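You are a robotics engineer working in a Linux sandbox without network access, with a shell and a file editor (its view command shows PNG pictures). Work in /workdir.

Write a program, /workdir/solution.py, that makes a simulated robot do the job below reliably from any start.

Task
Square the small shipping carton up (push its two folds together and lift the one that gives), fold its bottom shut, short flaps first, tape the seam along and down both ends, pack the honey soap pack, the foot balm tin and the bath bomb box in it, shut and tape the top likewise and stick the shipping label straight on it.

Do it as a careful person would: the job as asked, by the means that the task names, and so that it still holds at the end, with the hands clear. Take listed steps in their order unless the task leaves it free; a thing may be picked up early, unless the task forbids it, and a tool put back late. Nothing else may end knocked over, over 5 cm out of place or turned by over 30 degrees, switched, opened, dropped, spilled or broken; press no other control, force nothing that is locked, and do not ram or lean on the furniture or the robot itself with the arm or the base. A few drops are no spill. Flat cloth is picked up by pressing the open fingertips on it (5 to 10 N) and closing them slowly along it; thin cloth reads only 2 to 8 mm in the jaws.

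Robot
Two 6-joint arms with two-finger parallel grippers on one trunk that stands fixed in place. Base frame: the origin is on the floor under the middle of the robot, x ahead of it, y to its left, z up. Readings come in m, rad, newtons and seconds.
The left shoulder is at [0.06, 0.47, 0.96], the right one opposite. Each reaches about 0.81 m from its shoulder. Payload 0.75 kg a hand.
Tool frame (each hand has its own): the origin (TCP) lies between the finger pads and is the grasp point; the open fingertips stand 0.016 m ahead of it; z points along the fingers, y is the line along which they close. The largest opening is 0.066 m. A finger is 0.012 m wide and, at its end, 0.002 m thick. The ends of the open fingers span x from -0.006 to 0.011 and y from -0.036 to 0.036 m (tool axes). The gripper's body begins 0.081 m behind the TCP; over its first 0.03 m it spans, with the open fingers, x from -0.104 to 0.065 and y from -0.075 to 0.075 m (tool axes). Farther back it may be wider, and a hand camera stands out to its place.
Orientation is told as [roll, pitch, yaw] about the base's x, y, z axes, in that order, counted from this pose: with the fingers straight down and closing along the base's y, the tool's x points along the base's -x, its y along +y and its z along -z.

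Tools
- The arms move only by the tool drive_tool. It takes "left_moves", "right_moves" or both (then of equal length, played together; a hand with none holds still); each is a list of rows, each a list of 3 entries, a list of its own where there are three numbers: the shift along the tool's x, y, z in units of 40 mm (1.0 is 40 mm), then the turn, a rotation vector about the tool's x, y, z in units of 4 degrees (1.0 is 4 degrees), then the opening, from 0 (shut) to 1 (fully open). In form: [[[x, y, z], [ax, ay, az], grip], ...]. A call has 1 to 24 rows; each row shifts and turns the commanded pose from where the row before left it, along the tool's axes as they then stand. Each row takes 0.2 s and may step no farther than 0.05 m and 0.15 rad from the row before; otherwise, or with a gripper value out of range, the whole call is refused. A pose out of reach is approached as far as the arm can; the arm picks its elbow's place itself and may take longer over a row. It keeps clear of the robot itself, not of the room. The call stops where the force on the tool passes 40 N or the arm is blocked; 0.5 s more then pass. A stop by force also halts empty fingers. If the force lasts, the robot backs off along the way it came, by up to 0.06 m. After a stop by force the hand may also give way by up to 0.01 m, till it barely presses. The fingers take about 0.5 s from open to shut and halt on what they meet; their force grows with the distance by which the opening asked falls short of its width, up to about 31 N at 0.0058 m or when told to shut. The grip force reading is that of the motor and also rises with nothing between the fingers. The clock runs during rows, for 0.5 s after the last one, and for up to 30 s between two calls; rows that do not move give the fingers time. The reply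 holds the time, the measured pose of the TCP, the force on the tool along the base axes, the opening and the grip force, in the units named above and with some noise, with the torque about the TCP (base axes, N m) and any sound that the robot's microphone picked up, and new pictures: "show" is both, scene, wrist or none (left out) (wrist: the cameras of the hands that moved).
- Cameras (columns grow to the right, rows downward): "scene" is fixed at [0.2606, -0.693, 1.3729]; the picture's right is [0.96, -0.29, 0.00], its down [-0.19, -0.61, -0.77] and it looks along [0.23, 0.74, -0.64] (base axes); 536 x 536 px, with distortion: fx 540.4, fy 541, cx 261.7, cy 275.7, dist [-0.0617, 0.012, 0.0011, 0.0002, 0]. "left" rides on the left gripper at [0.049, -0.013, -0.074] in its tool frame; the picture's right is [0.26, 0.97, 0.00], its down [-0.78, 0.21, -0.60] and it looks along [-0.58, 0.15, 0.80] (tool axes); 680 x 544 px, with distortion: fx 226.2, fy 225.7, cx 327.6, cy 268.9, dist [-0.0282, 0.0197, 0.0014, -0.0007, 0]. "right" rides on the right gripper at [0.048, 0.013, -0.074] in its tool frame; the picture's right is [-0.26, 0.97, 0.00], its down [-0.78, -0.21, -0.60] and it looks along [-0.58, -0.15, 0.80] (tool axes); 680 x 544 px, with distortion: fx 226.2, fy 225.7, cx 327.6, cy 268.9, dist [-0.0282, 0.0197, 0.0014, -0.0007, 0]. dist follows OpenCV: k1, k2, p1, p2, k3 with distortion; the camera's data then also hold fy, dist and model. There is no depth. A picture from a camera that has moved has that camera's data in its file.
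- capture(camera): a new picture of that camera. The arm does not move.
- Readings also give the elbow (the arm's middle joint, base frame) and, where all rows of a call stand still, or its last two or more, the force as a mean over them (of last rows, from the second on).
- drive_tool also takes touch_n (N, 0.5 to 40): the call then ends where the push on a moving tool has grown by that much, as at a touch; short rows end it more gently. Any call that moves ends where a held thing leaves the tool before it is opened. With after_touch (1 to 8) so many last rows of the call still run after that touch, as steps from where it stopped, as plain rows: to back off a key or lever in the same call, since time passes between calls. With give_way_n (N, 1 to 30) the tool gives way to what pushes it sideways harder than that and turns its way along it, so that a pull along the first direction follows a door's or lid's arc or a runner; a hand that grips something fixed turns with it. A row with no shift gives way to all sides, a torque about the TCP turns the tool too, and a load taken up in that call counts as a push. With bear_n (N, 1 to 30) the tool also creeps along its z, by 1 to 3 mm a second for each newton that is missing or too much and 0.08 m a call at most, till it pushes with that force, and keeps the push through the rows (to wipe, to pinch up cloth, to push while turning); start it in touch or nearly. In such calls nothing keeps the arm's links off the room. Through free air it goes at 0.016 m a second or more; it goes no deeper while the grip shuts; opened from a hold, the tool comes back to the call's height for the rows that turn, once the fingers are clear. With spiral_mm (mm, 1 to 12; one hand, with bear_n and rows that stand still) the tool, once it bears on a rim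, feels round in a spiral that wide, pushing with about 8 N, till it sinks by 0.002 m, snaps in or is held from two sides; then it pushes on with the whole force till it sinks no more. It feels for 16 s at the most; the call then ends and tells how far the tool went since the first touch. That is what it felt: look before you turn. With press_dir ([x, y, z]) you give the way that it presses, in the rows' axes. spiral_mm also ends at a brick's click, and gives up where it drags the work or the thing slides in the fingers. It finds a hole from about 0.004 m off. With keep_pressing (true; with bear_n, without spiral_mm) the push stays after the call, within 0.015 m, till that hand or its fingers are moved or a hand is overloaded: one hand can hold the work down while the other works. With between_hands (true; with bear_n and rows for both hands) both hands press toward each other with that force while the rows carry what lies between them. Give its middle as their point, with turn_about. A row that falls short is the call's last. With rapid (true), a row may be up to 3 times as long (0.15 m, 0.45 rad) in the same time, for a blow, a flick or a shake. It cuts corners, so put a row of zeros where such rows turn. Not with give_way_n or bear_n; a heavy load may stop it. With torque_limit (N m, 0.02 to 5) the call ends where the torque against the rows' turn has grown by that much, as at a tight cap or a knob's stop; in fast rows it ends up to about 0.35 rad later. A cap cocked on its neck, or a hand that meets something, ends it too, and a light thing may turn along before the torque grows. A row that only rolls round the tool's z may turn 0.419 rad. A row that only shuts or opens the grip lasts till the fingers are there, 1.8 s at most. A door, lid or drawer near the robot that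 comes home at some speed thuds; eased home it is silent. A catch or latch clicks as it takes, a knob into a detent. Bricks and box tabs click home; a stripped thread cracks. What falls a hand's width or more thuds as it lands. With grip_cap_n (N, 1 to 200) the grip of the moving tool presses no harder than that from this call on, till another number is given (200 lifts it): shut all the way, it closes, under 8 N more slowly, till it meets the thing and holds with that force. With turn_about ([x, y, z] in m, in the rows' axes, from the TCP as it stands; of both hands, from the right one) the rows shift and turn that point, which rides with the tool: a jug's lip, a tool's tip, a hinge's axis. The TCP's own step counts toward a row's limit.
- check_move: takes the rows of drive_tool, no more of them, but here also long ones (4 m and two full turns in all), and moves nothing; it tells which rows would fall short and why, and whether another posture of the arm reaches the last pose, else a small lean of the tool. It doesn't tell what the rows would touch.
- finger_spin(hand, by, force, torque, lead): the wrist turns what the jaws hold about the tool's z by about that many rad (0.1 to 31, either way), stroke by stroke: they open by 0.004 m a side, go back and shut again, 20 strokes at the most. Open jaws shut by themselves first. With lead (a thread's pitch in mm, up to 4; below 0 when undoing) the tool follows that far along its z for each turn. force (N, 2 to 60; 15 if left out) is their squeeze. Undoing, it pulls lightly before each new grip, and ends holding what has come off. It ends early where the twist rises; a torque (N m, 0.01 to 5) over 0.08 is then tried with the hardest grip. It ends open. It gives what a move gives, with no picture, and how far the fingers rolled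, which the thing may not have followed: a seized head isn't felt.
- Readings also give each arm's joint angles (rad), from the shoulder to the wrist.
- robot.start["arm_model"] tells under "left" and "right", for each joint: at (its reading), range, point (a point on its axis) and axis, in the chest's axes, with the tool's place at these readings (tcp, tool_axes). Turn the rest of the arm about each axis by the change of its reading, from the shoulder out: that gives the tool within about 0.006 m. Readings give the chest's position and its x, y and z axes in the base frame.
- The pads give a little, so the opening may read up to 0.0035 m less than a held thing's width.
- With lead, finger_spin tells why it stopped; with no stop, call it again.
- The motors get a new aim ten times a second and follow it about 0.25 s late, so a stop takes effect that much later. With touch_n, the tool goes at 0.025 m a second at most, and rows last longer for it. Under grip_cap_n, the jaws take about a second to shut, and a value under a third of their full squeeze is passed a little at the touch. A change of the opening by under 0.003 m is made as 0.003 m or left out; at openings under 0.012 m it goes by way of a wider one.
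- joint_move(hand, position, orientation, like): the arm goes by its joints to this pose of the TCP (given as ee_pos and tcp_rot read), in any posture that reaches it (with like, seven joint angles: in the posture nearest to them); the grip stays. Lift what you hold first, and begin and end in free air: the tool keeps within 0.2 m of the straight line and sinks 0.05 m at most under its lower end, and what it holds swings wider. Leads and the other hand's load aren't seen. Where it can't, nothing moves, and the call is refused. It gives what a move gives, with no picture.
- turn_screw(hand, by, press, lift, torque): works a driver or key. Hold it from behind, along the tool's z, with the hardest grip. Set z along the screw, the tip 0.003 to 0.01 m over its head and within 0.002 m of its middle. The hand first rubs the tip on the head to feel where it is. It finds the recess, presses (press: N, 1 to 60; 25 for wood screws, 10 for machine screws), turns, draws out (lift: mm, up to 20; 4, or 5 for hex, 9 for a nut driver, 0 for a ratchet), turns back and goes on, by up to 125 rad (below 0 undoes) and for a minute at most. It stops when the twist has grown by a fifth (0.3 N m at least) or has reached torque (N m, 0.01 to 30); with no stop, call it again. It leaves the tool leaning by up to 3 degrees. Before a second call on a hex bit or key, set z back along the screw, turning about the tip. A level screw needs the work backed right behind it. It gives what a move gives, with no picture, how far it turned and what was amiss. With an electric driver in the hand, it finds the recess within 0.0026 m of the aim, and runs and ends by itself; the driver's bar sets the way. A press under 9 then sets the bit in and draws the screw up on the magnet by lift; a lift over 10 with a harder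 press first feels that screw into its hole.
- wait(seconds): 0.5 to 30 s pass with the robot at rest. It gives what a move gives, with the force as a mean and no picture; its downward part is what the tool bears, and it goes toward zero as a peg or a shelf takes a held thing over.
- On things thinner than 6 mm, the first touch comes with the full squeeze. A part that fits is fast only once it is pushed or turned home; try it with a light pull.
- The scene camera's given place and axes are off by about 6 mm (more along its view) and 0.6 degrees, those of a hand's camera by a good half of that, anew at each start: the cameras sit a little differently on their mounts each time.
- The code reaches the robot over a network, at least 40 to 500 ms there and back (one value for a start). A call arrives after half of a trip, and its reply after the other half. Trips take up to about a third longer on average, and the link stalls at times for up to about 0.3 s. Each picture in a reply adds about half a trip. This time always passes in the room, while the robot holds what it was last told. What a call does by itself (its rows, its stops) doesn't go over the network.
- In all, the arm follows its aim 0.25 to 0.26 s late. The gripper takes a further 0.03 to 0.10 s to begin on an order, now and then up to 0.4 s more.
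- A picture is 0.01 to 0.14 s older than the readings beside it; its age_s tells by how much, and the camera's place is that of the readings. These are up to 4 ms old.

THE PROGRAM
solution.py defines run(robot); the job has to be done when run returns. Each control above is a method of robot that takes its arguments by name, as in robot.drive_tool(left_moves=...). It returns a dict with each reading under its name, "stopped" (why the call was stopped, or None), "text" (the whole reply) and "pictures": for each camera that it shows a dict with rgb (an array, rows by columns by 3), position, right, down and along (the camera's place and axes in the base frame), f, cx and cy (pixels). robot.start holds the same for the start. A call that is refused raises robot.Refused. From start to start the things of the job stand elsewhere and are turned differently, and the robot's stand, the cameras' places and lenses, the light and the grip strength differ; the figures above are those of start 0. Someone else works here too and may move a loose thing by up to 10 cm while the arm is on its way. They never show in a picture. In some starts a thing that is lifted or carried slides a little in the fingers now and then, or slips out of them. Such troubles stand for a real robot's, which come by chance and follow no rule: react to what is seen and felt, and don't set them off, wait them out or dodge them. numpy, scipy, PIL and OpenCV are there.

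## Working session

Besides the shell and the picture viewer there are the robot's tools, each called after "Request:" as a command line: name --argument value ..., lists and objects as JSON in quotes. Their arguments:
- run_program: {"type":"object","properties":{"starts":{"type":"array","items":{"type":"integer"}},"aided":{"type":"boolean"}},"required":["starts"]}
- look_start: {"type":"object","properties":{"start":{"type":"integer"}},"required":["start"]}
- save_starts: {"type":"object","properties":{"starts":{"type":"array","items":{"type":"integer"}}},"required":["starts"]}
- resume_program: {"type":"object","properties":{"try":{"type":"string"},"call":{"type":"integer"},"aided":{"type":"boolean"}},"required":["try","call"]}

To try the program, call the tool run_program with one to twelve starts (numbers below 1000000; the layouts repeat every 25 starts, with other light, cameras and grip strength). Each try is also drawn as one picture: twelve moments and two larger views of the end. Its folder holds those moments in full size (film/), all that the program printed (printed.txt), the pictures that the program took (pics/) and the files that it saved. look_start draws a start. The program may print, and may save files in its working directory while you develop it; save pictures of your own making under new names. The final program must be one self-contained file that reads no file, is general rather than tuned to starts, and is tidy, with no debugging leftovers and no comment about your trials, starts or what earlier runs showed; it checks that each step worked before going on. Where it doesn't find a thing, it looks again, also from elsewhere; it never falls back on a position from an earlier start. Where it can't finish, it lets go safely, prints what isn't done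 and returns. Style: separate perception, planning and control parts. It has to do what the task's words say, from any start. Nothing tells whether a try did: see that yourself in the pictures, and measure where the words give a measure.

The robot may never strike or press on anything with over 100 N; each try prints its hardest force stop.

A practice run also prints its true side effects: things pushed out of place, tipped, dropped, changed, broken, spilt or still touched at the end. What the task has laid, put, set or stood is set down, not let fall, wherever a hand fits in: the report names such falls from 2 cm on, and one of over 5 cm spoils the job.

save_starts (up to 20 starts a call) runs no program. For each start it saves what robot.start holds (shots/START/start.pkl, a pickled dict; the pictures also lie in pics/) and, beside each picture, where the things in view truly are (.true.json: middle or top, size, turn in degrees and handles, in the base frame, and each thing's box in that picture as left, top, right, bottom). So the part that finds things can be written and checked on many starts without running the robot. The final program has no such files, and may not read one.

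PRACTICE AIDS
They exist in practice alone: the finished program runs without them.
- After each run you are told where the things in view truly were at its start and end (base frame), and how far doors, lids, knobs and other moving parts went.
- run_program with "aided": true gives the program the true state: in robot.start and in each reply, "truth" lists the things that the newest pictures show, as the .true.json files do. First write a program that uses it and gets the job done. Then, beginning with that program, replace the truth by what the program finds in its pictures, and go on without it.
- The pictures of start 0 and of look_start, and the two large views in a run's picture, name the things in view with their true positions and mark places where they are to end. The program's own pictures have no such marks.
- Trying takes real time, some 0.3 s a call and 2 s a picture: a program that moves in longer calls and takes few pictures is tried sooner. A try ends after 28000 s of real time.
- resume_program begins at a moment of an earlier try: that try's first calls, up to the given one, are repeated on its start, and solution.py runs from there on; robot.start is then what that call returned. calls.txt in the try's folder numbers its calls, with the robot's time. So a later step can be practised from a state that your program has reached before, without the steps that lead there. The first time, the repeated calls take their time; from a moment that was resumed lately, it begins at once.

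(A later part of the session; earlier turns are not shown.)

```bash
cd /workdir; cat src/d_ways.py src/e_ctl.py
```

```text
from c_see import *

# ======================================================================
# Planning: the ways of the hands for each piece of work
#
# A way is a list of poses that begins in free air. Where a piece of work
# can be done in several ways, they come in the order of preference.
# ======================================================================

PINCH_OPENING = 0.036
GUN_HANG = 51.2 * DEG
GUN_GRIP = np.array([-0.195, 0.033, -0.007])
ROLLER_IN_HAND = np.array([0.164, 0.032, 0.119])
ROLLER_RADIUS = 0.012


def ramp(value, *points):
    """Piecewise linear through (value, result) points."""
    return np.interp(value, *zip(*points))


def steps(first, last, size):
    return np.linspace(first, last, 1 + max(1, int(np.ceil(abs(last - first) / size))))


def carry(thing, goal, lift, flip=np.zeros(3)):
    """A thing's places as it is lifted, turned by flip about its own axes, and set down at the goal."""
    yaw = azimuth_of((goal.R @ (thing.R @ turn(flip)).T)[:, 0]) * DEG
    shift = goal.middle - thing.middle
    size = max(np.linalg.norm(shift) / 0.06, abs(yaw) / 0.3, np.linalg.norm(flip) / 0.3, 1)
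    return [thing] + [thing.centred(thing.middle + f * shift, about_z(f * yaw) @ thing.R @ turn(f * flip)).resting(TABLE + lift)
                      for f in steps(0, 1, 1 / size)] + [goal]


def holding(grip, places):
    """The poses of a hand that keeps its grip on a thing through its places."""
    return [grip.carried(places[0], place) for place in places]


def bracing(pose, way):
    """The poses of a hand that stays where it is and takes up the level pushes of the other hand's way."""
    return [pose.but(push=pose.push - other.push * (1, 1, 0)) for other in way]


def watch_ways(hand, point):
    """Where a hand's camera has a point in the part of its picture that the fingers leave free."""
    toward = azimuth_of(point - SHOULDER[hand])
    for distance, elevation, swerve in itertools.product((0.22, 0.3), (58, 45, 72), (0, 25, -25)):
        yield [Pose(point, aim(toward + SIDE[hand] * swerve, elevation), OPEN).back(distance)]


def grips_on(good):
    """Grips across one of the goods, with the fingers as upright as may be."""
    closings = {180: (90, -90), 90: (0, 90, 180, -90), 0: range(0, 360, 30)}[good.symmetry]
    point = np.append(good.p[:2], good.top - 0.017)
    for tilt, closing in itertools.product(np.array([0, 15, -15, 30, -30, 42, -42]) * DEG, closings):
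        side = good.R @ heading(closing - 90)
        yield tip_at(point, axes(np.sin(tilt) * side - np.cos(tilt) * Z, side), OPEN)


def transfer_way(grip, places):
    """Come from above, take a thing through its places, and leave upward."""
    way = holding(grip, places)
    return [grip.back(0.06)] + way + [way[-1].back(0.05)]


def drag_ways(carton, goal):
    """Slide the flat carton under the pressed tips of the open fingers."""
    places = carry(carton, goal, 0.0)
    for along, yaw in itertools.product((0.0, 0.05, -0.05), (0, 90, -90, 180)):
        point = np.append((carton.middle + along * carton.R[:, 0])[:2], TABLE + 2 * CARD + 0.002)
        yield transfer_way(tip_at(point, aim(carton.azimuth + 90 + yaw, 90), OPEN), places)


def stop_pose(carton, elevation):
    """The left fingertips on the table, against the lying carton's near fold."""
    c, s = np.cos(elevation * DEG), np.sin(elevation * DEG)
    point = carton.p - (LENGTH / 2 + CARD * np.sin(carton.fold * DEG) + 0.011 * s) * carton.R[:, 0]
    return tip_at(np.append(point[:2], TABLE + 0.006 * c), aim(carton.azimuth, elevation), OPEN, -4 * Z)


def stop_way(carton):
    outside = stop_pose(carton, 70 if carton.fold < 45 else 50).but(-0.005 * carton.R[:, 0], push=(0, 0, 0))
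    return [outside.but(0.035 * Z), outside]


def far_fold(carton, fold):
    """Where the far and the left wall of the lying carton meet when it is opened to an angle."""
    return carton.p + carton.R @ (LENGTH / 2 * X + WIDTH * heading(fold))


def opening_way(carton):
    """Push the far fold toward the near one and lift it, so that the creases give and it stays a little open."""
    seam, R = carton.R[:, 0], aim(carton.azimuth + 180, 50)

    def pose(fold, force):
        return tip_at(far_fold(carton, fold) + 0.0035 * seam - 0.005 * Z, R, OPEN, -force * seam)

    outside, leaving = pose(2, 0).but(0.012 * seam), pose(22, 0).but(0.025 * seam)
    return ([outside.but(0.035 * Z), outside, pose(2, 11).but(push=-11 * seam - 2 * Z)]
            + [pose(a, ramp(a, (25, 11), (60, 7))) for a in (5, 10, 20, 30, 45, 60, 45, 30)] + [pose(24, 2), leaving])


def straddle_pose(carton, fold, push=(0, 0)):
    """The right hand astride the far fold, one finger on the far wall and one on the left wall."""
    seam = carton.R[:, 0]
    place = far_fold(carton, fold) - ramp(fold, (70, 0.03), (92, 0.022), (135, 0.002)) * seam + 0.007 * Z
    return Pose(place, aim(carton.azimuth + 180, 70, 90), OPEN, -push[0] * seam - push[1] * Z)


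def bending_ways(carton):
    """The three parts of opening the carton wide: half way, to square, and beyond so that it comes back square."""
    seam, start = carton.R[:, 0], min(carton.fold, 85)
    beside = straddle_pose(carton, start).but(0.02 * seam + 0.003 * Z)
    half = [beside.but(0.04 * Z), beside] + [straddle_pose(carton, a, (4, 0)) for a in steps(start, max(start, 50), 10)]
    square = [straddle_pose(carton, a, (5, ramp(a, (75, 0), (92, 12)))) for a in steps(max(start, 50), 92, 10)]
    beyond = [straddle_pose(carton, a, (ramp(a, (110, 2), (135, 4)), ramp(a, (92, 12), (110, 8), (137, 13))))
              for a in steps(92, 137, 10)]
    return half, square, beyond + [straddle_pose(carton, 135).but(0.02 * Z), straddle_pose(carton, 120).but(0.07 * Z)]


def pinch_ways(carton, side, places=(0.0,), tilts=(0, 20, -20, 35, -35)):
    """Onto a flap's free edge, at a place along its hinge."""
    hinge, along, _ = carton.hinge(side)
    outward, _ = carton.flap_axes(side, carton.flap(side))
    for tilt, place, facing in itertools.product(np.array(tilts) * DEG, places, (1, -1)):
        R = axes(np.sin(tilt) * along - np.cos(tilt) * outward, facing * along)
        grip = Pose(hinge + 0.06 * outward + place * along, R, PINCH_OPENING)
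        yield [grip.but(0.04 * outward), grip]


def lugging_ways(places, side):
    """Pinch a flap and take the carton through its places by it."""
    for first, grip in pinch_ways(places[0], side, (0.0, 0.025, -0.025), (0, 20, -20, 35, -35, 48, -48)):
        yield [first] + holding(grip, places) + holding(first, [places[0], places[-1]])[1:]


def finger_on_flap(carton, side, angle, radius, elevation, lean, facing):
    """A fingertip just over a flap's outer face. The hand comes from outside and leans along the hinge."""
    hinge, along, out = carton.hinge(side)
    outward, face = carton.flap_axes(side, angle)
    ahead = -np.cos(elevation * DEG) * out - np.sin(elevation * DEG) * Z
    R = axes(np.cos(lean * DEG) * ahead - np.sin(lean * DEG) * along, facing * along)
    return tip_at(hinge + radius * outward + 0.003 * face, R), R[:, 1] * np.sign(-R[:, 1] @ out)


def hook_ways(carton, side):
    """Bend a short flap far into the carton with the outer finger's pad, so that it stays level."""
    _, along, out = carton.hinge(side)
    for facing in (1, -1):
        way = []
        for a in steps(min(carton.flap(side), 80) - 12, 162, 15):
            elevation = ramp(a, (0, 70), (45, 75), (90, 85), (135, 88), (160, 98))
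            pose, inward = finger_on_flap(carton, side, a, ramp(a, (30, 0.064), (90, 0.052)), elevation, 28 * facing, facing)
            aside = ramp(a, (20, 0.015), (70, 0.038)) * facing * along
            force = ramp(a, (0, 0), (15, 8), (30, 8), (50, 2), (100, 0), (162, -5))
            way.append(pose.but(0.015 * inward - aside, 0.03, -force * out))
        yield [way[0].back(0.03)] + way


def fork_pose(carton, side, place, width, *finger):
    pose, inward = finger_on_flap(carton, side, *finger)
    return pose.but(place * carton.R[:, 0] - width / 2 * inward, width)


def fork_ways(carton, side, place):
    """Fold a long flap down with the upper finger; the lower one ends against the wall."""
    out = carton.wall(side)[2]
    for lean, facing in itertools.product((0, 20, -20, 35, -35), (1, -1)):
        way = [fork_pose(carton, side, place, ramp(a, (-30, 0.03), (30, OPEN)), a, ramp(a, (30, 0.064), (90, 0.053)),
                         ramp(a, (-45, 25), (0, 35), (90, 55)), lean, facing)
               .but(push=-ramp(a, (0, 1), (15, 8), (30, 8), (80, 0)) * out)
               for a in steps(min(carton.flap(side), 60) - 15, 90, 15)]
        yield [way[0].but(0.01 * out + 0.02 * Z)] + way


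def steady_ways(carton):
    """Hold the shut carton by its left top edge, clear of the tape."""
    out = carton.wall(LEFT)[2]
    for lean, place, facing in itertools.product((0, 20, 35), (0.04, 0.0), (1, -1)):
        pose = fork_pose(carton, LEFT, place, 0.045, 90, 0.032, 48, lean, facing)
        yield [pose.but(0.02 * out + 0.04 * Z), pose.but(0.01 * out + 0.02 * Z), pose]


def seam_point(carton, along=0.0, across=0.0, up=0.0):
    """A point counted from the middle of the shut flaps' outer face."""
    return carton.middle + carton.R @ np.array([along, across, HINGE_HEIGHT[RIGHT] + CARD / 2 + up])


def hold_ways(carton):
    """Close both long flaps with one finger on each, near the end where the tape arrives last."""
    seam = carton.R[:, 0]
    for lean, facing in itertools.product((0.0, 0.15, 0.3), (-1, 1)):
        way = [tip_at(seam_point(carton, -0.07, 0, 0.064 * np.cos(a * DEG)),
                      axes(ramp(a, (50, lean + 0.3), (80, lean)) * seam - Z, facing * seam),
                      min(OPEN, 2 * (0.079 - 0.064 * np.sin(a * DEG)))) for a in steps(45, 90, 10)]
        yield [way[0].back(0.04)] + way


def gun_in_hand():
    """The tape gun in tool axes, as it hangs from a hand that took it from above."""
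    nose = np.array([np.sin(GUN_HANG), 0, np.cos(GUN_HANG)])
    return GUN.at(ROLLER_IN_HAND, np.stack([nose, -Y, cross(nose, -Y)], 1))


def tape_ways(carton, gun):
    """The four parts of a taping stroke from the far to the near end, for a gun given in tool axes."""
    seam, end = carton.R[:, 0], LENGTH / 2 + CARD + ROLLER_RADIUS

    def roller(along, up, lean, push=(0, 0)):
        c, s = np.cos(lean * DEG), np.sin(lean * DEG)
        nose, roll = s * seam - c * Z, c * seam + s * Z
        R = np.stack([nose, roll, cross(nose, roll)], 1) @ gun.R.T
        return Pose(seam_point(carton, along, 0, up) - R @ gun.p, R, 0.0, push[0] * seam + push[1] * Z)

    far = [roller(end + 0.025, -0.03, -5).but(-0.03 * carton.across), roller(end + 0.015, -0.047, -10),
           roller(end, -0.047, -10, (-5.5, 0)), roller(end, -0.012, -10, (-5.5, 0)), roller(end, -0.002, -10, (-4, 0))]
    onto = [roller(end, 0.016, -8), roller(0.108, 0.018, -8), roller(0.105, ROLLER_RADIUS, -5, (0, -8)),
            roller(0.055, ROLLER_RADIUS, 0, (0, -8))]
    along = [roller(0.02, ROLLER_RADIUS, 5, (0, -7)), roller(-0.02, ROLLER_RADIUS, 10, (0, -7)),
             roller(-0.107, ROLLER_RADIUS, 10, (0, -7))]
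    near = [roller(-0.107, 0.02, 35), roller(-end - 0.01, 0.02, 50), roller(-end - 0.01, -0.01, 53),
            roller(-end, -0.01, 53, (5, 0)), roller(-end, -0.06, 53, (5, 0)), roller(-0.15, -0.06, 40),
            roller(-0.18, -0.03, 25), roller(-0.19, 0.04, 10)]
    return far, onto, along, near
from d_plan import *

# ======================================================================
# Control: soft arms with friction, driven by compensated joint aims
# ======================================================================

STIFFNESS = np.array([80.0, 240.0, 250.0, 72.0, 180.0, 31.0])
FRICTION = np.array([0.22, 0.15, 0.3, 0.15, 0.1, 0.3]) * DEG
FRICTION_PER_LOAD = np.array([0.0, 0.075, 0.03, 0.0, 0.0, 0.0]) * DEG
SAG_PER_LOAD = np.array([0.0, 0.14, 0.16, 0.0, 0.0, 0.0]) * DEG
LINK_WEIGHTS = (9.8, 9.0, 4.9)
SETTLED = np.array([0.15, 0.15, 0.25, 0.4, 0.4, 0.6]) * DEG
ROWS_PER_CALL = 24


def joint_torques(points, lines, force, at):
    return (lines * np.cross(at - points, force)).sum(1)


class Arm:
    """One arm: where it is meant to be, and the command that keeps it there."""

    def __init__(self, hand, reading):
        self.hand = hand
        self.linkage = self.drawing = Linkage(hand)
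        self.load = None
        self.read(reading)
        self.rest_here(OPEN)

    def read(self, reading):
        self.q = np.delete(reading[self.hand + "_joint angles"], 2)
        self.width = reading[self.hand + "_grip_width"]
        self.force = np.array(reading[self.hand + "_ft_force"])

    def rest_here(self, width):
        self.aim, self.pose = self.q.copy(), self.now.but(width=width)
        self.sense, self.trim = np.zeros(6), np.zeros(6)
        self.sent = self.drawing.forward(self.q)

    def calibrate(self, linkage):
        self.linkage = linkage
        self.pose = linkage.forward(self.aim).but(width=self.pose.width)

    @property
    def now(self):
        return self.linkage.forward(self.q).but(width=self.width)

    @property
    def lag(self):
        return self.pose.p - self.now.p

    def blocks(self):
        return arm_blocks(self.linkage, self.q, self.width)

    def command(self):
        """The pose to command so that the arm comes to rest at its aim and pushes as asked, and its joint angles."""
        points, lines, p, R = self.linkage.chain(self.aim)
        masses = (points[2], points[3], p - 0.11 * R[:, 2])
        own = sum(joint_torques(points, lines, -w * Z, at) * (np.arange(6) < n)
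                  for w, at, n in zip(LINK_WEIGHTS, masses, (2, 3, 6)))
        outer = joint_torques(points, lines, -self.pose.push, p)
        if self.load is not None:
            outer += joint_torques(points, lines, -self.load[0] * Z, p + R @ self.load[1])
        friction = FRICTION + FRICTION_PER_LOAD * np.abs(own + outer)
        q = self.aim - SAG_PER_LOAD * own - outer / STIFFNESS + self.sense * friction + self.trim
        return self.drawing.forward(q), q

    def advance(self, pose, q):
        step = q - self.aim
        self.sense = np.clip(self.sense + step / (0.15 * DEG), -1, 1)
        self.trim = self.trim * np.exp(-np.abs(step[:3]).sum() / 0.5)
        self.aim, self.pose = q, pose

    def row(self, pose):
        """Advance the aim to a nearby pose; the drive_tool row that does so."""
        q = self.linkage.nearest(pose, self.aim)
        if q is None or np.abs(q - self.aim).max() > 1.2:
            raise Failed(f"the {self.hand} hand cannot reach {pose.p.round(3)}")
        self.advance(pose, q)
        wanted, sent = self.command()[0], self.sent
        shift, twist = (wanted.p - sent.p) @ sent.R, turn_vector(sent.R.T @ wanted.R)
        f = min(1.0, 0.049 / (np.linalg.norm(shift) + 1e-9), 0.148 / (np.linalg.norm(twist) + 1e-9))
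        self.sent = Pose(sent.p + sent.R @ shift * f, sent.R @ turn(twist * f))
        return [(shift * f / 0.04).tolist(), (twist * f / DEG / 4).tolist(), float(np.clip(pose.width / OPEN, 0, 1))]

    def correct(self):
        """Shift the command by what the joints lack; whether any did."""
        lack = self.aim - self.q
        off = np.abs(lack) > SETTLED
        self.trim = self.trim + lack * off * np.where(lack * self.sense < 0, 0.6, 1.0)
        self.sense = np.where(off, np.sign(lack), self.sense)
        return off.any()


class Control:
    """Moves the two hands through poses."""

    def __init__(self, robot):
        self.robot = robot
        self.arm = {hand: Arm(hand, robot.start) for hand in HANDS}
        self.heard = []

    def take(self, reading, hands):
        for arm in self.arm.values():
            arm.read(reading)
        if reading.get("heard"):
            self.heard.append(str(reading["heard"]))
        if reading["stopped"]:
            for hand in hands:
                self.arm[hand].rest_here(self.arm[hand].pose.width)
            raise Failed("a move was stopped: " + reading["stopped"])

    def follow(self, step=0.02, angle=0.1, hold=0, **ways):
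        """Take the hands through equally many poses in straight pieces, and stay for so many rows."""
        ways = {hand: way if isinstance(way, list) else [way] for hand, way in ways.items()}
        before = {hand: copy.copy(self.arm[hand]) for hand in ways}
        rows = {hand: [] for hand in ways}
        try:
            for poses in zip(*ways.values()):
                pieces = {hand: (self.arm[hand].pose, pose) for hand, pose in zip(ways, poses)}
                count = max(1, *(int(np.ceil(size - 1e-6)) for a, b in pieces.values() for size in (
                    np.linalg.norm(b.p - a.p) / step, np.linalg.norm(turn_vector(a.R.T @ b.R)) / angle)))
                for hand, (a, b) in pieces.items():
                    rows[hand] += [self.arm[hand].row(a.toward(b, (i + 1) / count)) for i in range(count)]
        except Failed:
            for hand, arm in before.items():
                vars(self.arm[hand]).update(vars(arm))
            raise
        for hand in ways:
            rows[hand] += [self.arm[hand].row(self.arm[hand].pose) for _ in range(hold)]
        for first in range(0, len(rows[hand]), ROWS_PER_CALL):
            part = {hand + "_moves": moves[first:first + ROWS_PER_CALL] for hand, moves in rows.items()}
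            self.take(self.robot.drive_tool(**part), ways)

    def grip(self, **widths):
        self.follow(hold=3, **{hand: self.arm[hand].pose.but(width=width) for hand, width in widths.items()})

    def settle(self, *hands):
        """In free air, work off what sag and friction have left."""
        for _ in range(2):
            late = {hand: self.arm[hand].pose for hand in hands if self.arm[hand].correct()}
            if late:
                self.follow(hold=1, **late)

    def press(self, way_on=0.015, **pushes):
        """Go on along each push until the hand bears on something with it, but no farther than way_on."""
        starts = {hand: self.arm[hand].pose for hand in pushes}
        poses = {hand: starts[hand].but(push=push) for hand, push in pushes.items()}
        for _ in range(4):
            self.follow(hold=1, **poses)
            gains = {hand: -self.arm[hand].lag @ unit(push) for hand, push in pushes.items()}
            if max(np.abs(list(gains.values()))) < 0.0012:
                return
            for hand, push in pushes.items():
                gone = min((poses[hand].p - starts[hand].p) @ unit(push) + gains[hand], way_on)
                poses[hand] = starts[hand].but(gone * unit(push), push=push)

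    def swing(self, hand, q):
        """Go by the joints, through free air; this also tells the robot's command afresh."""
        arm = self.arm[hand]
        before = copy.copy(arm)
        arm.trim = np.zeros(6)
        arm.advance(arm.linkage.forward(q).but(width=arm.pose.width), q)
        arm.sent, command = arm.command()
        try:
            reading = self.robot.joint_move(
                hand=hand, position=arm.sent.p.tolist(), like=np.insert(command, 2, 0.0).tolist(),
                orientation=Rotation.from_matrix(arm.sent.R @ FINGERS_DOWN).as_euler("xyz").tolist())
        except self.robot.Refused as refusal:
            vars(arm).update(vars(before))
            raise Failed(f"a move was refused: {refusal}")
        self.take(reading, [hand])

    def picture(self, camera):
        """A new picture, and the joint readings of the arm that carries its camera."""
        picture = self.robot.capture(camera=camera)["pictures"][camera]
        return picture, self.arm[camera].q.copy() if camera in HANDS else None
```

```bash
cd /workdir; cat src/d_plan.py; cat /tmp/p1.py dev/worlds.py dev/top.py dev/why.py dev/mock.py dev/lib3.py dev/show.sh
```

```text
from d_ways import *

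# ======================================================================
# Planning: postures, ways through free air and choice among ways of working
# ======================================================================

AMPLE = 0.012
REST = np.array([5.0, -25.0, 110.0, 0.0, 85.0, -60.0]) * DEG
SURVEY = np.array([[45, 15, 85, 5, 60, 10], [70, -10, 100, -20, 70, 115], [65, 10, 110, -40, 80, -25],
                   [75, -20, 145, 85, -35, 90], [45, 15, 100, 160, -40, -5], [15, 0, 110, -155, -50, -20],
                   [35, 25, 70, -160, -90, 15], [-10, -5, 120, 0, 65, -90]]) * DEG


def leeway(qs):
    """How far a series of postures keeps from joint limits, jumps, a straight wrist and the own forearm, in m."""
    limits = 0.1 * np.minimum(qs - JOINT_MIN, JOINT_MAX - qs).min()
    smooth = 0.03 * (1.5 - np.abs(np.diff(qs, axis=0)).max(initial=0))
    straight = 0.1 * (np.abs(qs[:, 4]).min() - 0.06)
    cramped = 0.1 * (2.2 - np.abs(qs[:, 4]) - 0.45 * np.maximum(0, np.sign(qs[:, 4]) * -np.cos(qs[:, 5]))).min()
    return min(limits, smooth, straight, cramped)


def sweep(linkage, first, last, width, held):
    """The blocks of an arm, and of what it holds, on the way from one posture to another."""
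    found = []
    for q in np.linspace(first, last, 2 + int(np.abs(last - first).max() / (5 * DEG))):
        pose = linkage.forward(q)
        found += [arm_blocks(linkage, q, width), pose.p + held @ pose.R.T]
    return np.concatenate(found)


def halts(linkage, first, last):
    """Postures that cut a swing into pieces over which the hand keeps near a straight line."""
    places = np.array([linkage.forward(q).p for q in np.linspace(first, last, 9)])
    stray = np.linalg.norm(places - np.linspace(places[0], places[-1], 9), axis=1).max()
    if stray < 0.14 and places[:, 2].min() > places[[0, -1], 2].min() - 0.03:
        return [last]
    middle = (first + last) / 2
    return halts(linkage, first, middle) + halts(linkage, middle, last)


def ways_out(linkage, q):
    """Postures above and behind a posture, by way of which it may be left or reached."""
    pose = linkage.forward(q)
    poses = [pose.but(0.06 * Z), pose.but(0.14 * Z), pose.back(0.06), pose.back(0.06).but(0.1 * Z)]
    found = [other for other in (linkage.nearest(p, q) for p in poses) if other is not None and np.abs(other - q).max() < 1.5]
    return [q] + found + [q - np.array([0, 0.35, 0, 0, 0, 0]), np.concatenate([[q[0] / 2, -0.3, 1.45], q[3:]])]


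def route(linkage, start, goal, width, obstacles, held=NOTHING):
    """Postures by which the arm swings clear of the obstacles from one posture to another."""
    outs, ins = ways_out(linkage, start), ways_out(linkage, goal)
    paths = [[start, a, b, goal] for a in outs for b in ins]
    paths += [[start, a, middle, b, goal] for a in outs for b in ins for middle in (outs[-1], ins[-1])]
    paths.sort(key=lambda path: sum(0.3 + np.abs((b - a) * (2, 2, 2, 1, 1, 0.5)).max()
                                    for a, b in zip(path, path[1:]) if a is not b))
    known = {}

    def room(a, b):
        if (id(a), id(b)) not in known:
            known[id(a), id(b)] = clearance(sweep(linkage, a, b, width, held), obstacles)
        return known[id(a), id(b)]

    tightest = min(room(start, start), room(goal, goal))
    for wanted in (0.025, 0.012, 0.004):
        for path in paths:
            if all(room(a, b) >= min(wanted, room(a, a) - 0.002, room(b, b) - 0.002) and room(b, b) >= min(wanted, tightest)
                   for a, b in zip(path, path[1:])):
                return [q for a, b in zip(path, path[1:]) if a is not b for q in halts(linkage, a, b)]
    raise Failed("no free way for the arm")


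class Stroke:
    """A way that a hand can follow: its postures, the blocks of the arm at each, and the least room it leaves."""

    def __init__(self, room, hand=None, way=None, postures=None, blocks=None, partner=None):
        self.room, self.hand, self.way = room, hand, way
        self.postures, self.blocks, self.partner = postures, blocks, partner

    @property
    def swept(self):
        own = self.blocks.reshape(-1, 8, 3)
        return own if self.partner is None else np.concatenate([own, self.partner.swept])


def best(strokes):
    """The first stroke with ample room, or else the one with the most."""
    top = Stroke(-1.0)
    for stroke in strokes:
        top = max(top, stroke, key=lambda one: one.room)
        if top.room >= AMPLE:
            break
    return top


class Planner:
    """Chooses among ways, and chooses where the carton is to stand for them."""

    def __init__(self, world):
        self.world = world
        self.linkage = {hand: world.rig.linkage(hand) for hand in HANDS}
        self.fixed = np.concatenate([TRUNK, world.leaflet.blocks(), world.feeder.blocks()])
        self.gun = world.things[GUN.name].bulk()
        self.floor = -1.0

    def strokes(self, hand, ways, near=NOTHING, partner=None, together=False, held=NOTHING, others=NOTHING):
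        """Strokes along the ways. The fingers may touch what is near; the partner moves along or has ended its way."""
        linkage, near, others = self.linkage[hand], np.concatenate([near, TABLE_TOP]), np.concatenate([self.fixed, others])
        for way in ways:
            slack = min([AMPLE if partner is None else partner.room] + [linkage.slack(pose) for pose in way])
            if slack <= max(self.floor, 0.0):
                yield Stroke(slack)
                continue
            for qs in np.unwrap([linkage.postures(pose) for pose in way], axis=0).swapaxes(0, 1):
                room = min(slack, leeway(qs))
                if room <= max(self.floor, 0.0):
                    yield Stroke(room)
                    continue
                bodies = np.array([body_blocks(linkage, q) for q in qs])
                blocks = np.concatenate([bodies, [np.concatenate([finger_blocks(p), p.p + held @ p.R.T]) for p in way]], 1)
                room = min(room, clearance(blocks.reshape(-1, 8, 3), others, AMPLE),
                           clearance(bodies.reshape(-1, 8, 3), near, AMPLE) + 0.008)
                if partner is not None and room > self.floor:
                    pairs = zip(blocks, partner.blocks) if together else [(blocks.reshape(-1, 8, 3), partner.blocks[-1])]
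                    room = min([room] + [clearance(a, b, 0.025) - 0.005 for a, b in pairs])
                yield Stroke(room, hand, way, qs, blocks, partner)

    def pair(self, first, second):
        """The best stroke of those that second gives for each of the first strokes as its partner."""
        return best(stroke for one in first
                    for stroke in (second(one) if one.room > max(self.floor, 0.0) else [one]))

    def watch(self, hand, point, obstacles):
        return best(self.strokes(hand, watch_ways(hand, point), others=obstacles + 0.03 * Z))

    def transfer(self, good, goals, lifts, obstacles):
        """The stroke that takes one of the goods to the first of the goals that a hand can bring it to."""
        hands = [hand for hand in HANDS
                 if best(self.strokes(hand, ([grip] for grip in grips_on(good)), others=obstacles)).room > 0.003]
        top, chosen = Stroke(-1.0), None
        for goal, hand, lift in itertools.product(goals, hands, lifts):
            if np.linalg.norm(goal.p - SHOULDER[hand]) > REACH + 0.12:
                continue
            places = carry(good, goal, lift)
            if clearance(np.concatenate([place.blocks() for place in places[1:-1]]), np.concatenate([self.fixed, obstacles])) > 0.005:
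                stroke = best(self.strokes(hand, (transfer_way(grip, places) for grip in grips_on(good)), others=obstacles))
                top, chosen = max((top, chosen), (stroke, goal), key=lambda one: one[0].room)
                if top.room > 0.003:
                    break
        return top, chosen

    def parking(self, good, taken):
        """Free places on the table for one of the goods, those best out of the way first."""
        spots = sorted(itertools.product(np.arange(0.24, 0.6, 0.03), np.arange(-0.5, 0.5, 0.03)),
                       key=lambda spot: np.hypot(spot[0] - 0.4, spot[1] - 0.38))
        taken = np.concatenate([self.fixed, taken])
        for spot in map(np.array, spots):
            goal = good.centred(spot)
            if self.world.margin(goal.blocks()) > 0.025 and clearance(goal.blocks(), taken) > 0.03:
                yield goal

    def drag(self, carton, goal):
        return best(self.strokes("right", drag_ways(carton, goal), others=self.gun))

    def opening(self, carton):
        """The right hand's stroke that first opens the flat carton, with the left hand's stop as its partner."""
        return self.pair(self.strokes("left", [stop_way(carton)]),
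                         lambda stop: self.strokes("right", [opening_way(carton)], partner=stop, others=self.gun))

    def bending(self, carton):
        """The right hand's stroke that opens the carton wide, with the left hand's stop as its partner."""
        stop = best(self.strokes("left", [stop_way(carton) + [stop_pose(carton, 50)]]))
        stroke = best(self.strokes("right", [sum(bending_ways(carton), [])], others=self.gun))
        stroke.partner, stroke.room = stop, min(stroke.room, stop.room)
        return stroke

    def lugging(self, carton, goal, lift, flip=np.zeros(3)):
        """The stroke of a hand that takes the carton to a goal by a flap."""
        places = carry(carton, goal, lift, flip)
        room = clearance(np.concatenate([place.blocks() for place in places]), self.fixed)
        if room <= max(self.floor, 0.0):
            return Stroke(room)
        holds = (("left", NEAR), ("left", LEFT), ("right", FAR), ("right", RIGHT))
        return best(stroke for hand, side in holds if carton.flap(side) < 20
                    for way in lugging_ways(places, side)
                    if clearance(way[1].p + HAND_BODY @ way[1].R.T, carton.blocks(), 0.01) > 0.003
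                    for stroke in self.strokes(hand, [way]))

    def standing_up(self, carton, goal):
        return self.lugging(carton, goal, 0.025, -np.pi / 2 * X)

    def squaring(self, carton, goal):
        """All the strokes from the flat carton to one that stands at the goal."""
        yield self.opening(carton)
        yield self.bending(carton.bent(0, 20))
        slid = carton.at(carton.p - 0.03 * carton.R[:, 0])
        yield Stroke(clearance(slid.bent(0, 135).blocks(), self.fixed))
        yield self.standing_up(slid.bent(0, 90), goal)

    def short_flap(self, carton, side):
        """One hand pinches another flap, then the other hand hooks the short flap."""
        hand, brace = HANDS if side == NEAR else HANDS[::-1]
        hook = best(self.strokes(hand, hook_ways(carton, side)))
        if hook.room <= max(self.floor, 0.0):
            return hook
        pinches = pinch_ways(carton, FAR) if side == NEAR else pinch_ways(carton, LEFT, (0.06, 0.03, 0.0))
        return self.pair(self.strokes(brace, pinches, carton.blocks()),
                         lambda pinch: self.strokes(hand, [hook.way], partner=pinch))

    def long_flaps(self, carton):
        """The left hand pinches its flap while the right folds the other one; then the left folds its own."""
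        near = carton.folded([RIGHT, LEFT], 90).blocks()

        def at(place):
            first = self.pair(self.strokes("left", pinch_ways(carton, LEFT, (-place,)), near),
                              lambda pinch: self.strokes("right", fork_ways(carton, RIGHT, place), near, pinch))
            return self.pair([first], lambda one: self.strokes("left", fork_ways(carton, LEFT, place), near, one))

        return best(map(at, (0.0, -0.03)))

    def hold(self, carton):
        return best(self.strokes("left", hold_ways(carton), carton.blocks()))

    def taping(self, carton, gun):
        """The gun's stroke from the far to the near end."""
        return best(self.strokes("right", [sum(tape_ways(carton, gun), [])], carton.blocks(), held=gun.bulk()))

    def steady(self, carton):
        return best(self.strokes("left", steady_ways(carton), carton.blocks()))

    def short_flaps(self, carton):
        yield self.short_flap(carton.folded(NEAR, 90), FAR)
        yield self.short_flap(carton, NEAR)

    def sealing(self, carton):
        shut = carton.folded(range(4), 90)
        yield self.taping(shut, gun_in_hand())
        yield self.hold(shut)
        yield self.steady(shut)
        yield self.long_flaps(carton.folded([FAR, NEAR], 90))

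    def closing(self, carton):
        yield from self.sealing(carton)
        yield from self.short_flaps(carton)

    def footing(self, carton):
        """The room that a standing carton has to the table's edges and to the fixed things."""
        blocks = carton.blocks()
        return min((self.world.margin(blocks[:4]) + 0.02) / 2, clearance(blocks, np.concatenate([self.fixed, self.gun]), AMPLE))

    def room_for(self, carton, work, floor=-1.0):
        """The least room in a piece of work; the count stops as soon as it is down to the floor."""
        self.floor, room = floor, self.footing(carton)
        strokes = work(carton)
        while room > floor and (stroke := next(strokes, None)):
            room = min(room, stroke.room)
        self.floor = -1.0
        return room

    def station(self, carton, work, azimuths):
        """The carton turned and shifted to where the work has the most room, as little as is needed for that."""
        def placed(spot):
            return carton.centred(spot, about_z((spot[2] - carton.azimuth) * DEG) @ carton.R)

        here = np.append(carton.middle[:2], carton.azimuth)
        spots = list(map(np.array, itertools.product(np.arange(0.28, 0.58, 0.04), np.arange(-0.32, 0.17, 0.04), azimuths)))
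        top, room = here, self.room_for(carton, work)
        for size in (None, 0.02, 0.02, 0.01, 0.01, 0.005):
            if size:
                spots = [top + np.array(step) * (size, size, 400 * size) for step in itertools.product((-1, 0, 1), repeat=3)]
            for spot in sorted(spots, key=lambda one: np.linalg.norm((one - here) * (1, 1, 0.002))):
                if room < AMPLE and (found := self.room_for(placed(spot), work, max(room, -0.03) + 0.0005)) > max(room, -0.03) + 0.0005:
                    top, room = spot, found
        return placed(top), room
import sys; sys.path.insert(0,'/workdir/dev')
from why import *
def one(s):
    w=world(s); P=Planner(w); o=f'{s:2d} e{-w.edges[0,2]*-1:.2f}'
    t0=time.time(); B,room=P.station(BOTTOM.standing(np.array([0.39,-0.06]),-33),P.closing,(-25,-35,-45))
    if room<0.006: B,room=P.station(B,P.short_flaps,(-30,-45,-60,-75))
    o+=f' | B {B.middle[0]:.2f} {B.middle[1]:.2f} {B.azimuth:.0f} r{room*1e3:.0f} {time.time()-t0:.0f}s'
    t0=time.time(); c0=w.carton; work=lambda c:P.squaring(c,B)
    c,room=P.station(c0,work,(-110,-100,-90,-80,-70,-60))
    o+=f' | flat {c0.middle[0]:.2f} {c0.middle[1]:.2f} {c0.azimuth:.0f} -> {c.middle[0]:.2f} {c.middle[1]:.2f} {c.azimuth:.0f} r{room*1e3:.0f} {time.time()-t0:.0f}s f{P.footing(c)*1e3:.0f} {[round(k.room*1e3) for k in work(c)]} drag {P.drag(c0,c).room*1e3:.0f}'
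    k=list(work(c))[-1]
    if k.way: o+=f' {k.hand} z{k.way[1].R[:,2].round(1)} y{k.way[1].R[:,1].round(1)}'
    print(o,flush=True)
if __name__=='__main__':
    import multiprocessing as mp
    mp.Pool(2).map(one,[int(a) for a in sys.argv[1:]] or range(25),1)
"""approximate true worlds of the 25 layouts, for planning tests"""
import sys,os; sys.path.insert(0,'/workdir/dev')
from tr import *
from c_see import *
from layouts import layout
GUNS={0:(.593,-.473,-11),1:(.478,-.603,5),2:(.479,-.553,5),5:(.452,-.631,-1),9:(.563,-.517,-4),11:(.496,-.566,20),18:(.493,-.626,-2),22:(.411,-.633,22)}
def measure(s):
    st=pickle.load(open(f'/workdir/shots/{s}/start.pkl','rb')); T=layout(s)
    v=Rig().place(View('scene',st['pictures']['scene']))
    cells=np.stack(np.meshgrid(np.arange(0.1,1.0,0.01),np.arange(-1.0,0.8,0.01),[TABLE]),-1)[:,:,0]
    t=cv2.morphologyEx(seen_on_table([v],cells,'table')[0].astype(np.uint8),cv2.MORPH_OPEN,disc(1))>0
    P=cells[t]; edge=np.percentile(P[np.abs(P[:,1]+0.1)<0.35][:,0],0.5); left=np.percentile(P[:,1],99.7)
    if 'leaflet' in T: c=T['leaflet']['centre']; leaf=(c[0]-0.024,c[1],T['leaflet']['yaw']+90)
    else:
        W=cells[largest_patch(seen_on_table([v],cells,'white')[0]&(cells[...,0]<edge+0.6)&(cells[...,0]>edge+0.25)&(np.abs(cells[...,1]+0.25)<0.45))]
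        foot=W[W[:,0]<W[:,0].min()+0.08]
        l=refine([LEAFLET.at([foot[:,0].mean()+0.03,foot[:,1].mean(),TABLE])],[ON_TABLE/(2,2,1,1,1,4)],[v],(24,14,8,5))[0]; leaf=(l.p[0],l.p[1],azimuth_of(l.R[:,0]))
    g=T.get('blue tape gun'); gun=(g['centre'][0],g['centre'][1],g['yaw']) if g else GUNS.get(s,(edge+0.25,-0.57,0))
    i=T['C inside']; d=heading(i['yaw']); c=np.array(i['top'])+0.0445*cross(Z,d)
    return dict(edge=edge,left=left,leaf=leaf,gun=gun,carton=(c[0],c[1],i['yaw']),label=(*T['shipping label']['centre'][:2],T['shipping label']['yaw']+90),goods={k.name:(*T[k.name]['centre'][:2],T[k.name]['yaw']) for k in GOODS})
F='/workdir/dev/worlds.pkl'
if not os.path.exists(F): pickle.dump([measure(s) for s in range(25)],open(F,'wb'))
DATA=pickle.load(open(F,'rb'))
def world(s):
    m=DATA[s%25]; w=World()
    w.edges=np.array([[-1,0,m['edge']],[0,1,-m['left']],[0,-1,-0.85],[1,0,-m['edge']-0.6]])
    def at(t,v): return t.at([v[0],v[1],0],about_z(v[2]*DEG)).resting()
    w.leaflet=at(LEAFLET,m['leaf']); c=Carton().lying(np.zeros(3),m['carton'][2]); w.things['carton']=c.at([*m['carton'][:2],c.p[2]])
    for k in GOODS: w.things[k.name]=at(k,m['goods'][k.name])
    g=at(GUN,m['gun']); w.things[GUN.name]=g.at(g.p-g.R@[-.1415,.0505,0]); w.take_label(at(LABEL,m['label']).resting(LABEL_LEVEL))
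    return w
if __name__=='__main__':
    for s,m in enumerate(DATA): print(s,'edge %.2f left %.2f'%(m['edge'],m['left']),'leaf',np.round(m['leaf'],2),'label',np.round(m['label'],2),'gun',np.round(m['gun'],2))
"""top view drawings"""
import sys; sys.path.insert(0,'/workdir/dev')
from worlds import *
K=420
def px(p): return np.stack([(0.55-p[...,1])*K,(0.95-p[...,0])*K],-1)
def draw(im,blocks,col,fill=False):
    for b in blocks:
        h=cv2.convexHull(px(b).astype(np.int32))
        cv2.fillConvexPoly(im,h,col) if fill else cv2.polylines(im,[h],True,col,1)
def top(w,title='',extra=()):
    im=np.full((int(0.85*K),int(1.3*K),3),255,np.uint8)
    yy,xx=np.meshgrid(0.55-np.arange(im.shape[1])/K,0.95-np.arange(im.shape[0])/K)
    im[(np.stack([xx,yy],-1)@w.edges[:,:2].T+w.edges[:,2]).max(-1)<0]=(215,235,215)
    draw(im,TRUNK,(90,90,90),True)
    for h in HANDS: cv2.circle(im,tuple(px(SHOULDER[h]).astype(int).tolist()),int(0.6*K),(170,170,170),1)
    draw(im,w.leaflet.blocks(),(230,200,200),True); draw(im,w.feeder.blocks(),(60,60,60),True)
    for n,t in w.things.items():
        if n=='carton': draw(im,t.blocks(),(150,100,40))
        else: draw(im,t.bulk(),{'h':(230,200,0),'b':(160,60,200),'f':(0,160,80),'l':(250,250,250),'t':(40,80,220)}[n[0]],True)
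    for b,c in extra: draw(im,b,c)
    cv2.putText(im,title,(5,20),0,0.7,(0,0,0),2)
    return im
if __name__=='__main__':
    sheet([top(world(s),str(s)) for s in range(25)],5,380)
"""which constraint binds"""
import sys; sys.path.insert(0,'/workdir/dev')
from top import *
from d_plan import *
NAMES=['rail','cube','block','mount','wrist','fore']
def why(P,hand,way,near=NOTHING,held=NOTHING,tag=''):
    L=P.linkage[hand]; sl=[L.slack(p) for p in way]
    if min(sl)<0: print(tag,hand,'slack',(np.array(sl)*1e3).round()); return
    for qs in np.unwrap([L.postures(p) for p in way],axis=0).swapaxes(0,1):
        lim=np.minimum(qs-JOINT_MIN,JOINT_MAX-qs).min(0)
        if lim.min()<-0.3: print(tag,hand,'  limits q%d %.0f'%(lim.argmin()+1,lim.min()/DEG)); continue
        B=np.array([body_blocks(L,q) for q in qs]); C=np.array([[clearance(b[None],np.concatenate([near,TABLE_TOP])) for b in bb] for bb in B]); i,j=np.unravel_index(C.argmin(),C.shape)
        A=np.concatenate([B.reshape(-1,8,3)]+[np.concatenate([finger_blocks(p),p.p+held@p.R.T]) for p in way])
        print(tag,hand,f'slack {min(sl)*1e3:.0f} leeway {leeway(qs)*1e3:.0f} (lim q{lim.argmin()+1} {lim.min()/DEG:.0f}, q5 {qs[:,4].min()/DEG:.0f}..{qs[:,4].max()/DEG:.0f} q4 {qs[:,3].min()/DEG:.0f}..{qs[:,3].max()/DEG:.0f} q6 {qs[:,5].min()/DEG:.0f}..{qs[:,5].max()/DEG:.0f}) near {C.min()*1e3:.0f} {NAMES[j]}@{i}/{len(way)} trunk {clearance(A,TRUNK)*1e3:.0f} leaflet {clearance(A,P.world.leaflet.blocks())*1e3:.0f} feeder {clearance(A,P.world.feeder.blocks())*1e3:.0f}')
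def closing(P,c):
    shut=c.folded(range(4),90)
    for w in hold_ways(shut): why(P,'left',w,shut.blocks(),tag='hold')
    for w in hook_ways(c,FAR): why(P,'right',w,c.folded(FAR,170).blocks(),tag='hookF')
    for w in hook_ways(c,NEAR): why(P,'left',w,c.folded([NEAR,FAR],[170,90]).blocks(),tag='hookN')
    g=gun_in_hand(); why(P,'right',sum(tape_ways(shut,g),[]),shut.blocks(),g.bulk(),'tape')
    for w in steady_ways(shut): why(P,'left',w,shut.blocks(),tag='steady')
    for w in fork_ways(c,LEFT,0): why(P,'left',w,shut.blocks(),tag='forkL')
    for w in fork_ways(c,RIGHT,0): why(P,'right',w,shut.blocks(),tag='forkR')
BOTTOM=Carton().bent(0,90); TOP=Carton().bent(0,90).bent([5,6,7,8],90).folded([0,1],-35)
if __name__=='__main__':
    s,x,y,az=map(float,sys.argv[1:5]); P=Planner(world(int(s)))
    closing(P,(TOP if sys.argv[5:] else BOTTOM).standing(np.array([x,y]),az))
"""kinematic stand-in for the robot: no physics, start pictures only"""
import sys,pickle; sys.path.insert(0,'/workdir/dev')
from tr import *
from e_ctl import *
class Mock:
    class Refused(Exception): pass
    def __init__(s,start):
        s.start=pickle.load(open(f'/workdir/shots/{start%25}/start.pkl','rb')); s.t=0; s.calls=0; s.pics=0
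        s.q={h:np.delete(s.start[h+'_joint angles'],2) for h in HANDS}; s.w={h:OPEN for h in HANDS}; s.L={h:Linkage(h) for h in HANDS}
        s.cmd={h:s.L[h].forward(s.q[h]) for h in HANDS}; s.control=None
    def reply(s):
        r={'stopped':None,'text':'','time':s.t}; s.calls+=1
        for h in HANDS:
            q=s.control.arm[h].aim if s.control else s.q[h]
            r[h+'_joint angles']=np.insert(q,2,0).tolist(); r[h+'_grip_width']=s.w[h]; r[h+'_ft_force']=[0,0,0]; r[h+'_grasp_force']=0
        return r
    def drive_tool(s,**k):
        n={len(k[h+'_moves']) for h in HANDS if h+'_moves' in k}; assert len(n)==1 and 1<=min(n)<=24,n
        for h in HANDS:
            for sh,tw,g in k.get(h+'_moves',[]):
                assert np.linalg.norm(sh)*0.04<=0.05 and np.linalg.norm(tw)*4*DEG<=0.15 and 0<=g<=1
                c=s.cmd[h]; s.cmd[h]=c=Pose(c.p+c.R@np.array(sh)*0.04,c.R@turn(np.array(tw)*4*DEG)); s.w[h]=g*OPEN
                q=s.L[h].nearest(c,s.q[h])
                if q is None: print('   mock: command out of reach',h,c.p)
                else: s.q[h]=q
        s.t+=0.2*min(n)+0.8; return s.reply()
    def joint_move(s,hand,position,orientation,like):
        s.q[hand]=np.delete(like,2); s.cmd[hand]=s.L[hand].forward(s.q[hand]); s.t+=2.5; return s.reply()
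    def wait(s,seconds): s.t+=seconds; return s.reply()
    def capture(s,camera): s.pics+=1; return {'pictures':s.start['pictures']}
"""dev wrapper round src/*: logging, call counting, checkpoints"""
import sys,os,glob,pickle,builtins,warnings; warnings.filterwarnings('ignore')
sys.path.insert(0,'/workdir/old/src1'); sys.path.insert(0,'/workdir/dev')
from c_ctl import *
import lib1
from lib1 import cstate,records,truth,print
import lib0
class Dev(Control):
    def __init__(s,robot):
        super().__init__(robot); st=robot.start; s.cs=''
        if st['time']>0:
            for f in sorted(glob.glob('/workdir/runs/*/data.pkl'),reverse=True):
                hit=[r for r in records(f) if -0.051<st['time']-r[2]['time']<2.5 and np.allclose(r[2]['right_ee_pos'],st['right_ee_pos'],atol=1.5e-3) and np.allclose(r[2]['left_ee_pos'],st['left_ee_pos'],atol=1.5e-3)]
                if hit:
                    r=hit[-1]; print('restored',f,r[0])
                    if len(r)>4:
                        s.arm=r[4]
                        for a in s.arm.values(): a.offset=getattr(a,'offset',np.zeros(6))
                        s.take(st)
                    else:
                        for h in HANDS: s.arm[h].sent=r[1][h]; s.arm[h].pose.width=r[3][h]*OPEN
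                    break
            else: raise RuntimeError('not restored')
    @property
    def last(s): return s.reading
    def meas(s,h): n=s.arm[h].now; return n.p,n.R
    def send(s,rows,**o):
        ok=super().send(rows,**o); s.report(list(rows)); return ok
    def swing(s,hand,pose,like=None):
        super().swing(hand,pose,like); s.report([hand],'swing')
    def report(s,hands,tag=''):
        r=s.reading; tag=tag or getattr(s,'tag','')
        with open('data.pkl','ab') as f: pickle.dump((tag,{h:s.arm[h].sent for h in HANDS},{k:v for k,v in r.items() if k!='pictures'},{h:s.arm[h].pose.width/OPEN for h in HANDS},s.arm),f)
        if getattr(s,'quiet',False): return
        o=f"[{tag}] t={r['time']:.0f}"
        for h in hands:
            a=s.arm[h]; n=a.now
            o+=f" {h[0].upper()}{n.p.round(3)} e{((n.p-a.pose.p)*1e3).round(0)} F{np.round(a.force,0)} w{a.width*1e3:.0f} a{np.linalg.norm(turn_vector(n.R.T@a.pose.R))/DEG:.1f}"
        if r['stopped']: o+=' STOP '+r['stopped'][:80]
        if r.get('heard'): o+=' HEARD '+str(r['heard'])
        cs=cstate(r)
        if cs!=s.cs: o+='\n      '+cs
        s.cs=cs; print(o)
    def cap(s,c):
        r=s.robot.capture(camera=c); s.reading={**s.reading,**r}; cs=cstate(r)
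        if cs!=s.cs: print('   cap',cs)
        s.cs=cs; return r
from lib2 import flap,box,gunframe,gl
import lib2
def gunpose(*a,**k): return Pose(*lib2.gunpose(*a,**k),0.0)
def forkpose(*a,**k): p,R,g=lib2.forkpose(*a,**k); return Pose(p,R,g*OPEN)
def gunB(roller,t,lean,beta=50,ur=0.197):
    n=np.cross(t,Z); l=np.radians(lean); be=np.radians(beta)
    u=-(np.cos(l)*Z+np.sin(l)*t); v=-np.cos(l)*t+np.sin(l)*Z
    return Pose(roller-ur*u+0.033*v,axes(np.cos(be)*u+np.sin(be)*n,u),0.0)

OFF2={'right':np.array([-0.86,-0.05,-0.14,2.07,1.15,-0.65])*DEG,'left':np.array([-0.03,-0.24,0.24,0.53,-0.53,-0.31])*DEG}
def gunT(roller,t,lean):
    n=np.cross(t,Z); l=np.radians(lean); be=51.2*DEG
    u=-(np.cos(l)*Z+np.sin(l)*t); R=axes(np.cos(be)*u+np.sin(be)*n,u)
    return Pose(roller-R@np.array([0.164,0.032,0.119]),R,0.0)
#!/bin/bash
# show.sh [cols width n_last pattern]: log of the newest run and a montage of its pictures
cd /workdir; R=$(ls -d runs/* | tail -1); echo $R
[ -z "$NOLOG" ] && cut -c1-${CUT:-200} $R/log.txt | tail -${TAIL:-60}
F=$(ls $R/pics/*${4}*.png | grep -v /000_ | tail -${3:-6})
[ -n "$F" ] && python3 dev/mont.py /tmp/a.png ${1:-3} ${2:-420} $F
true
```

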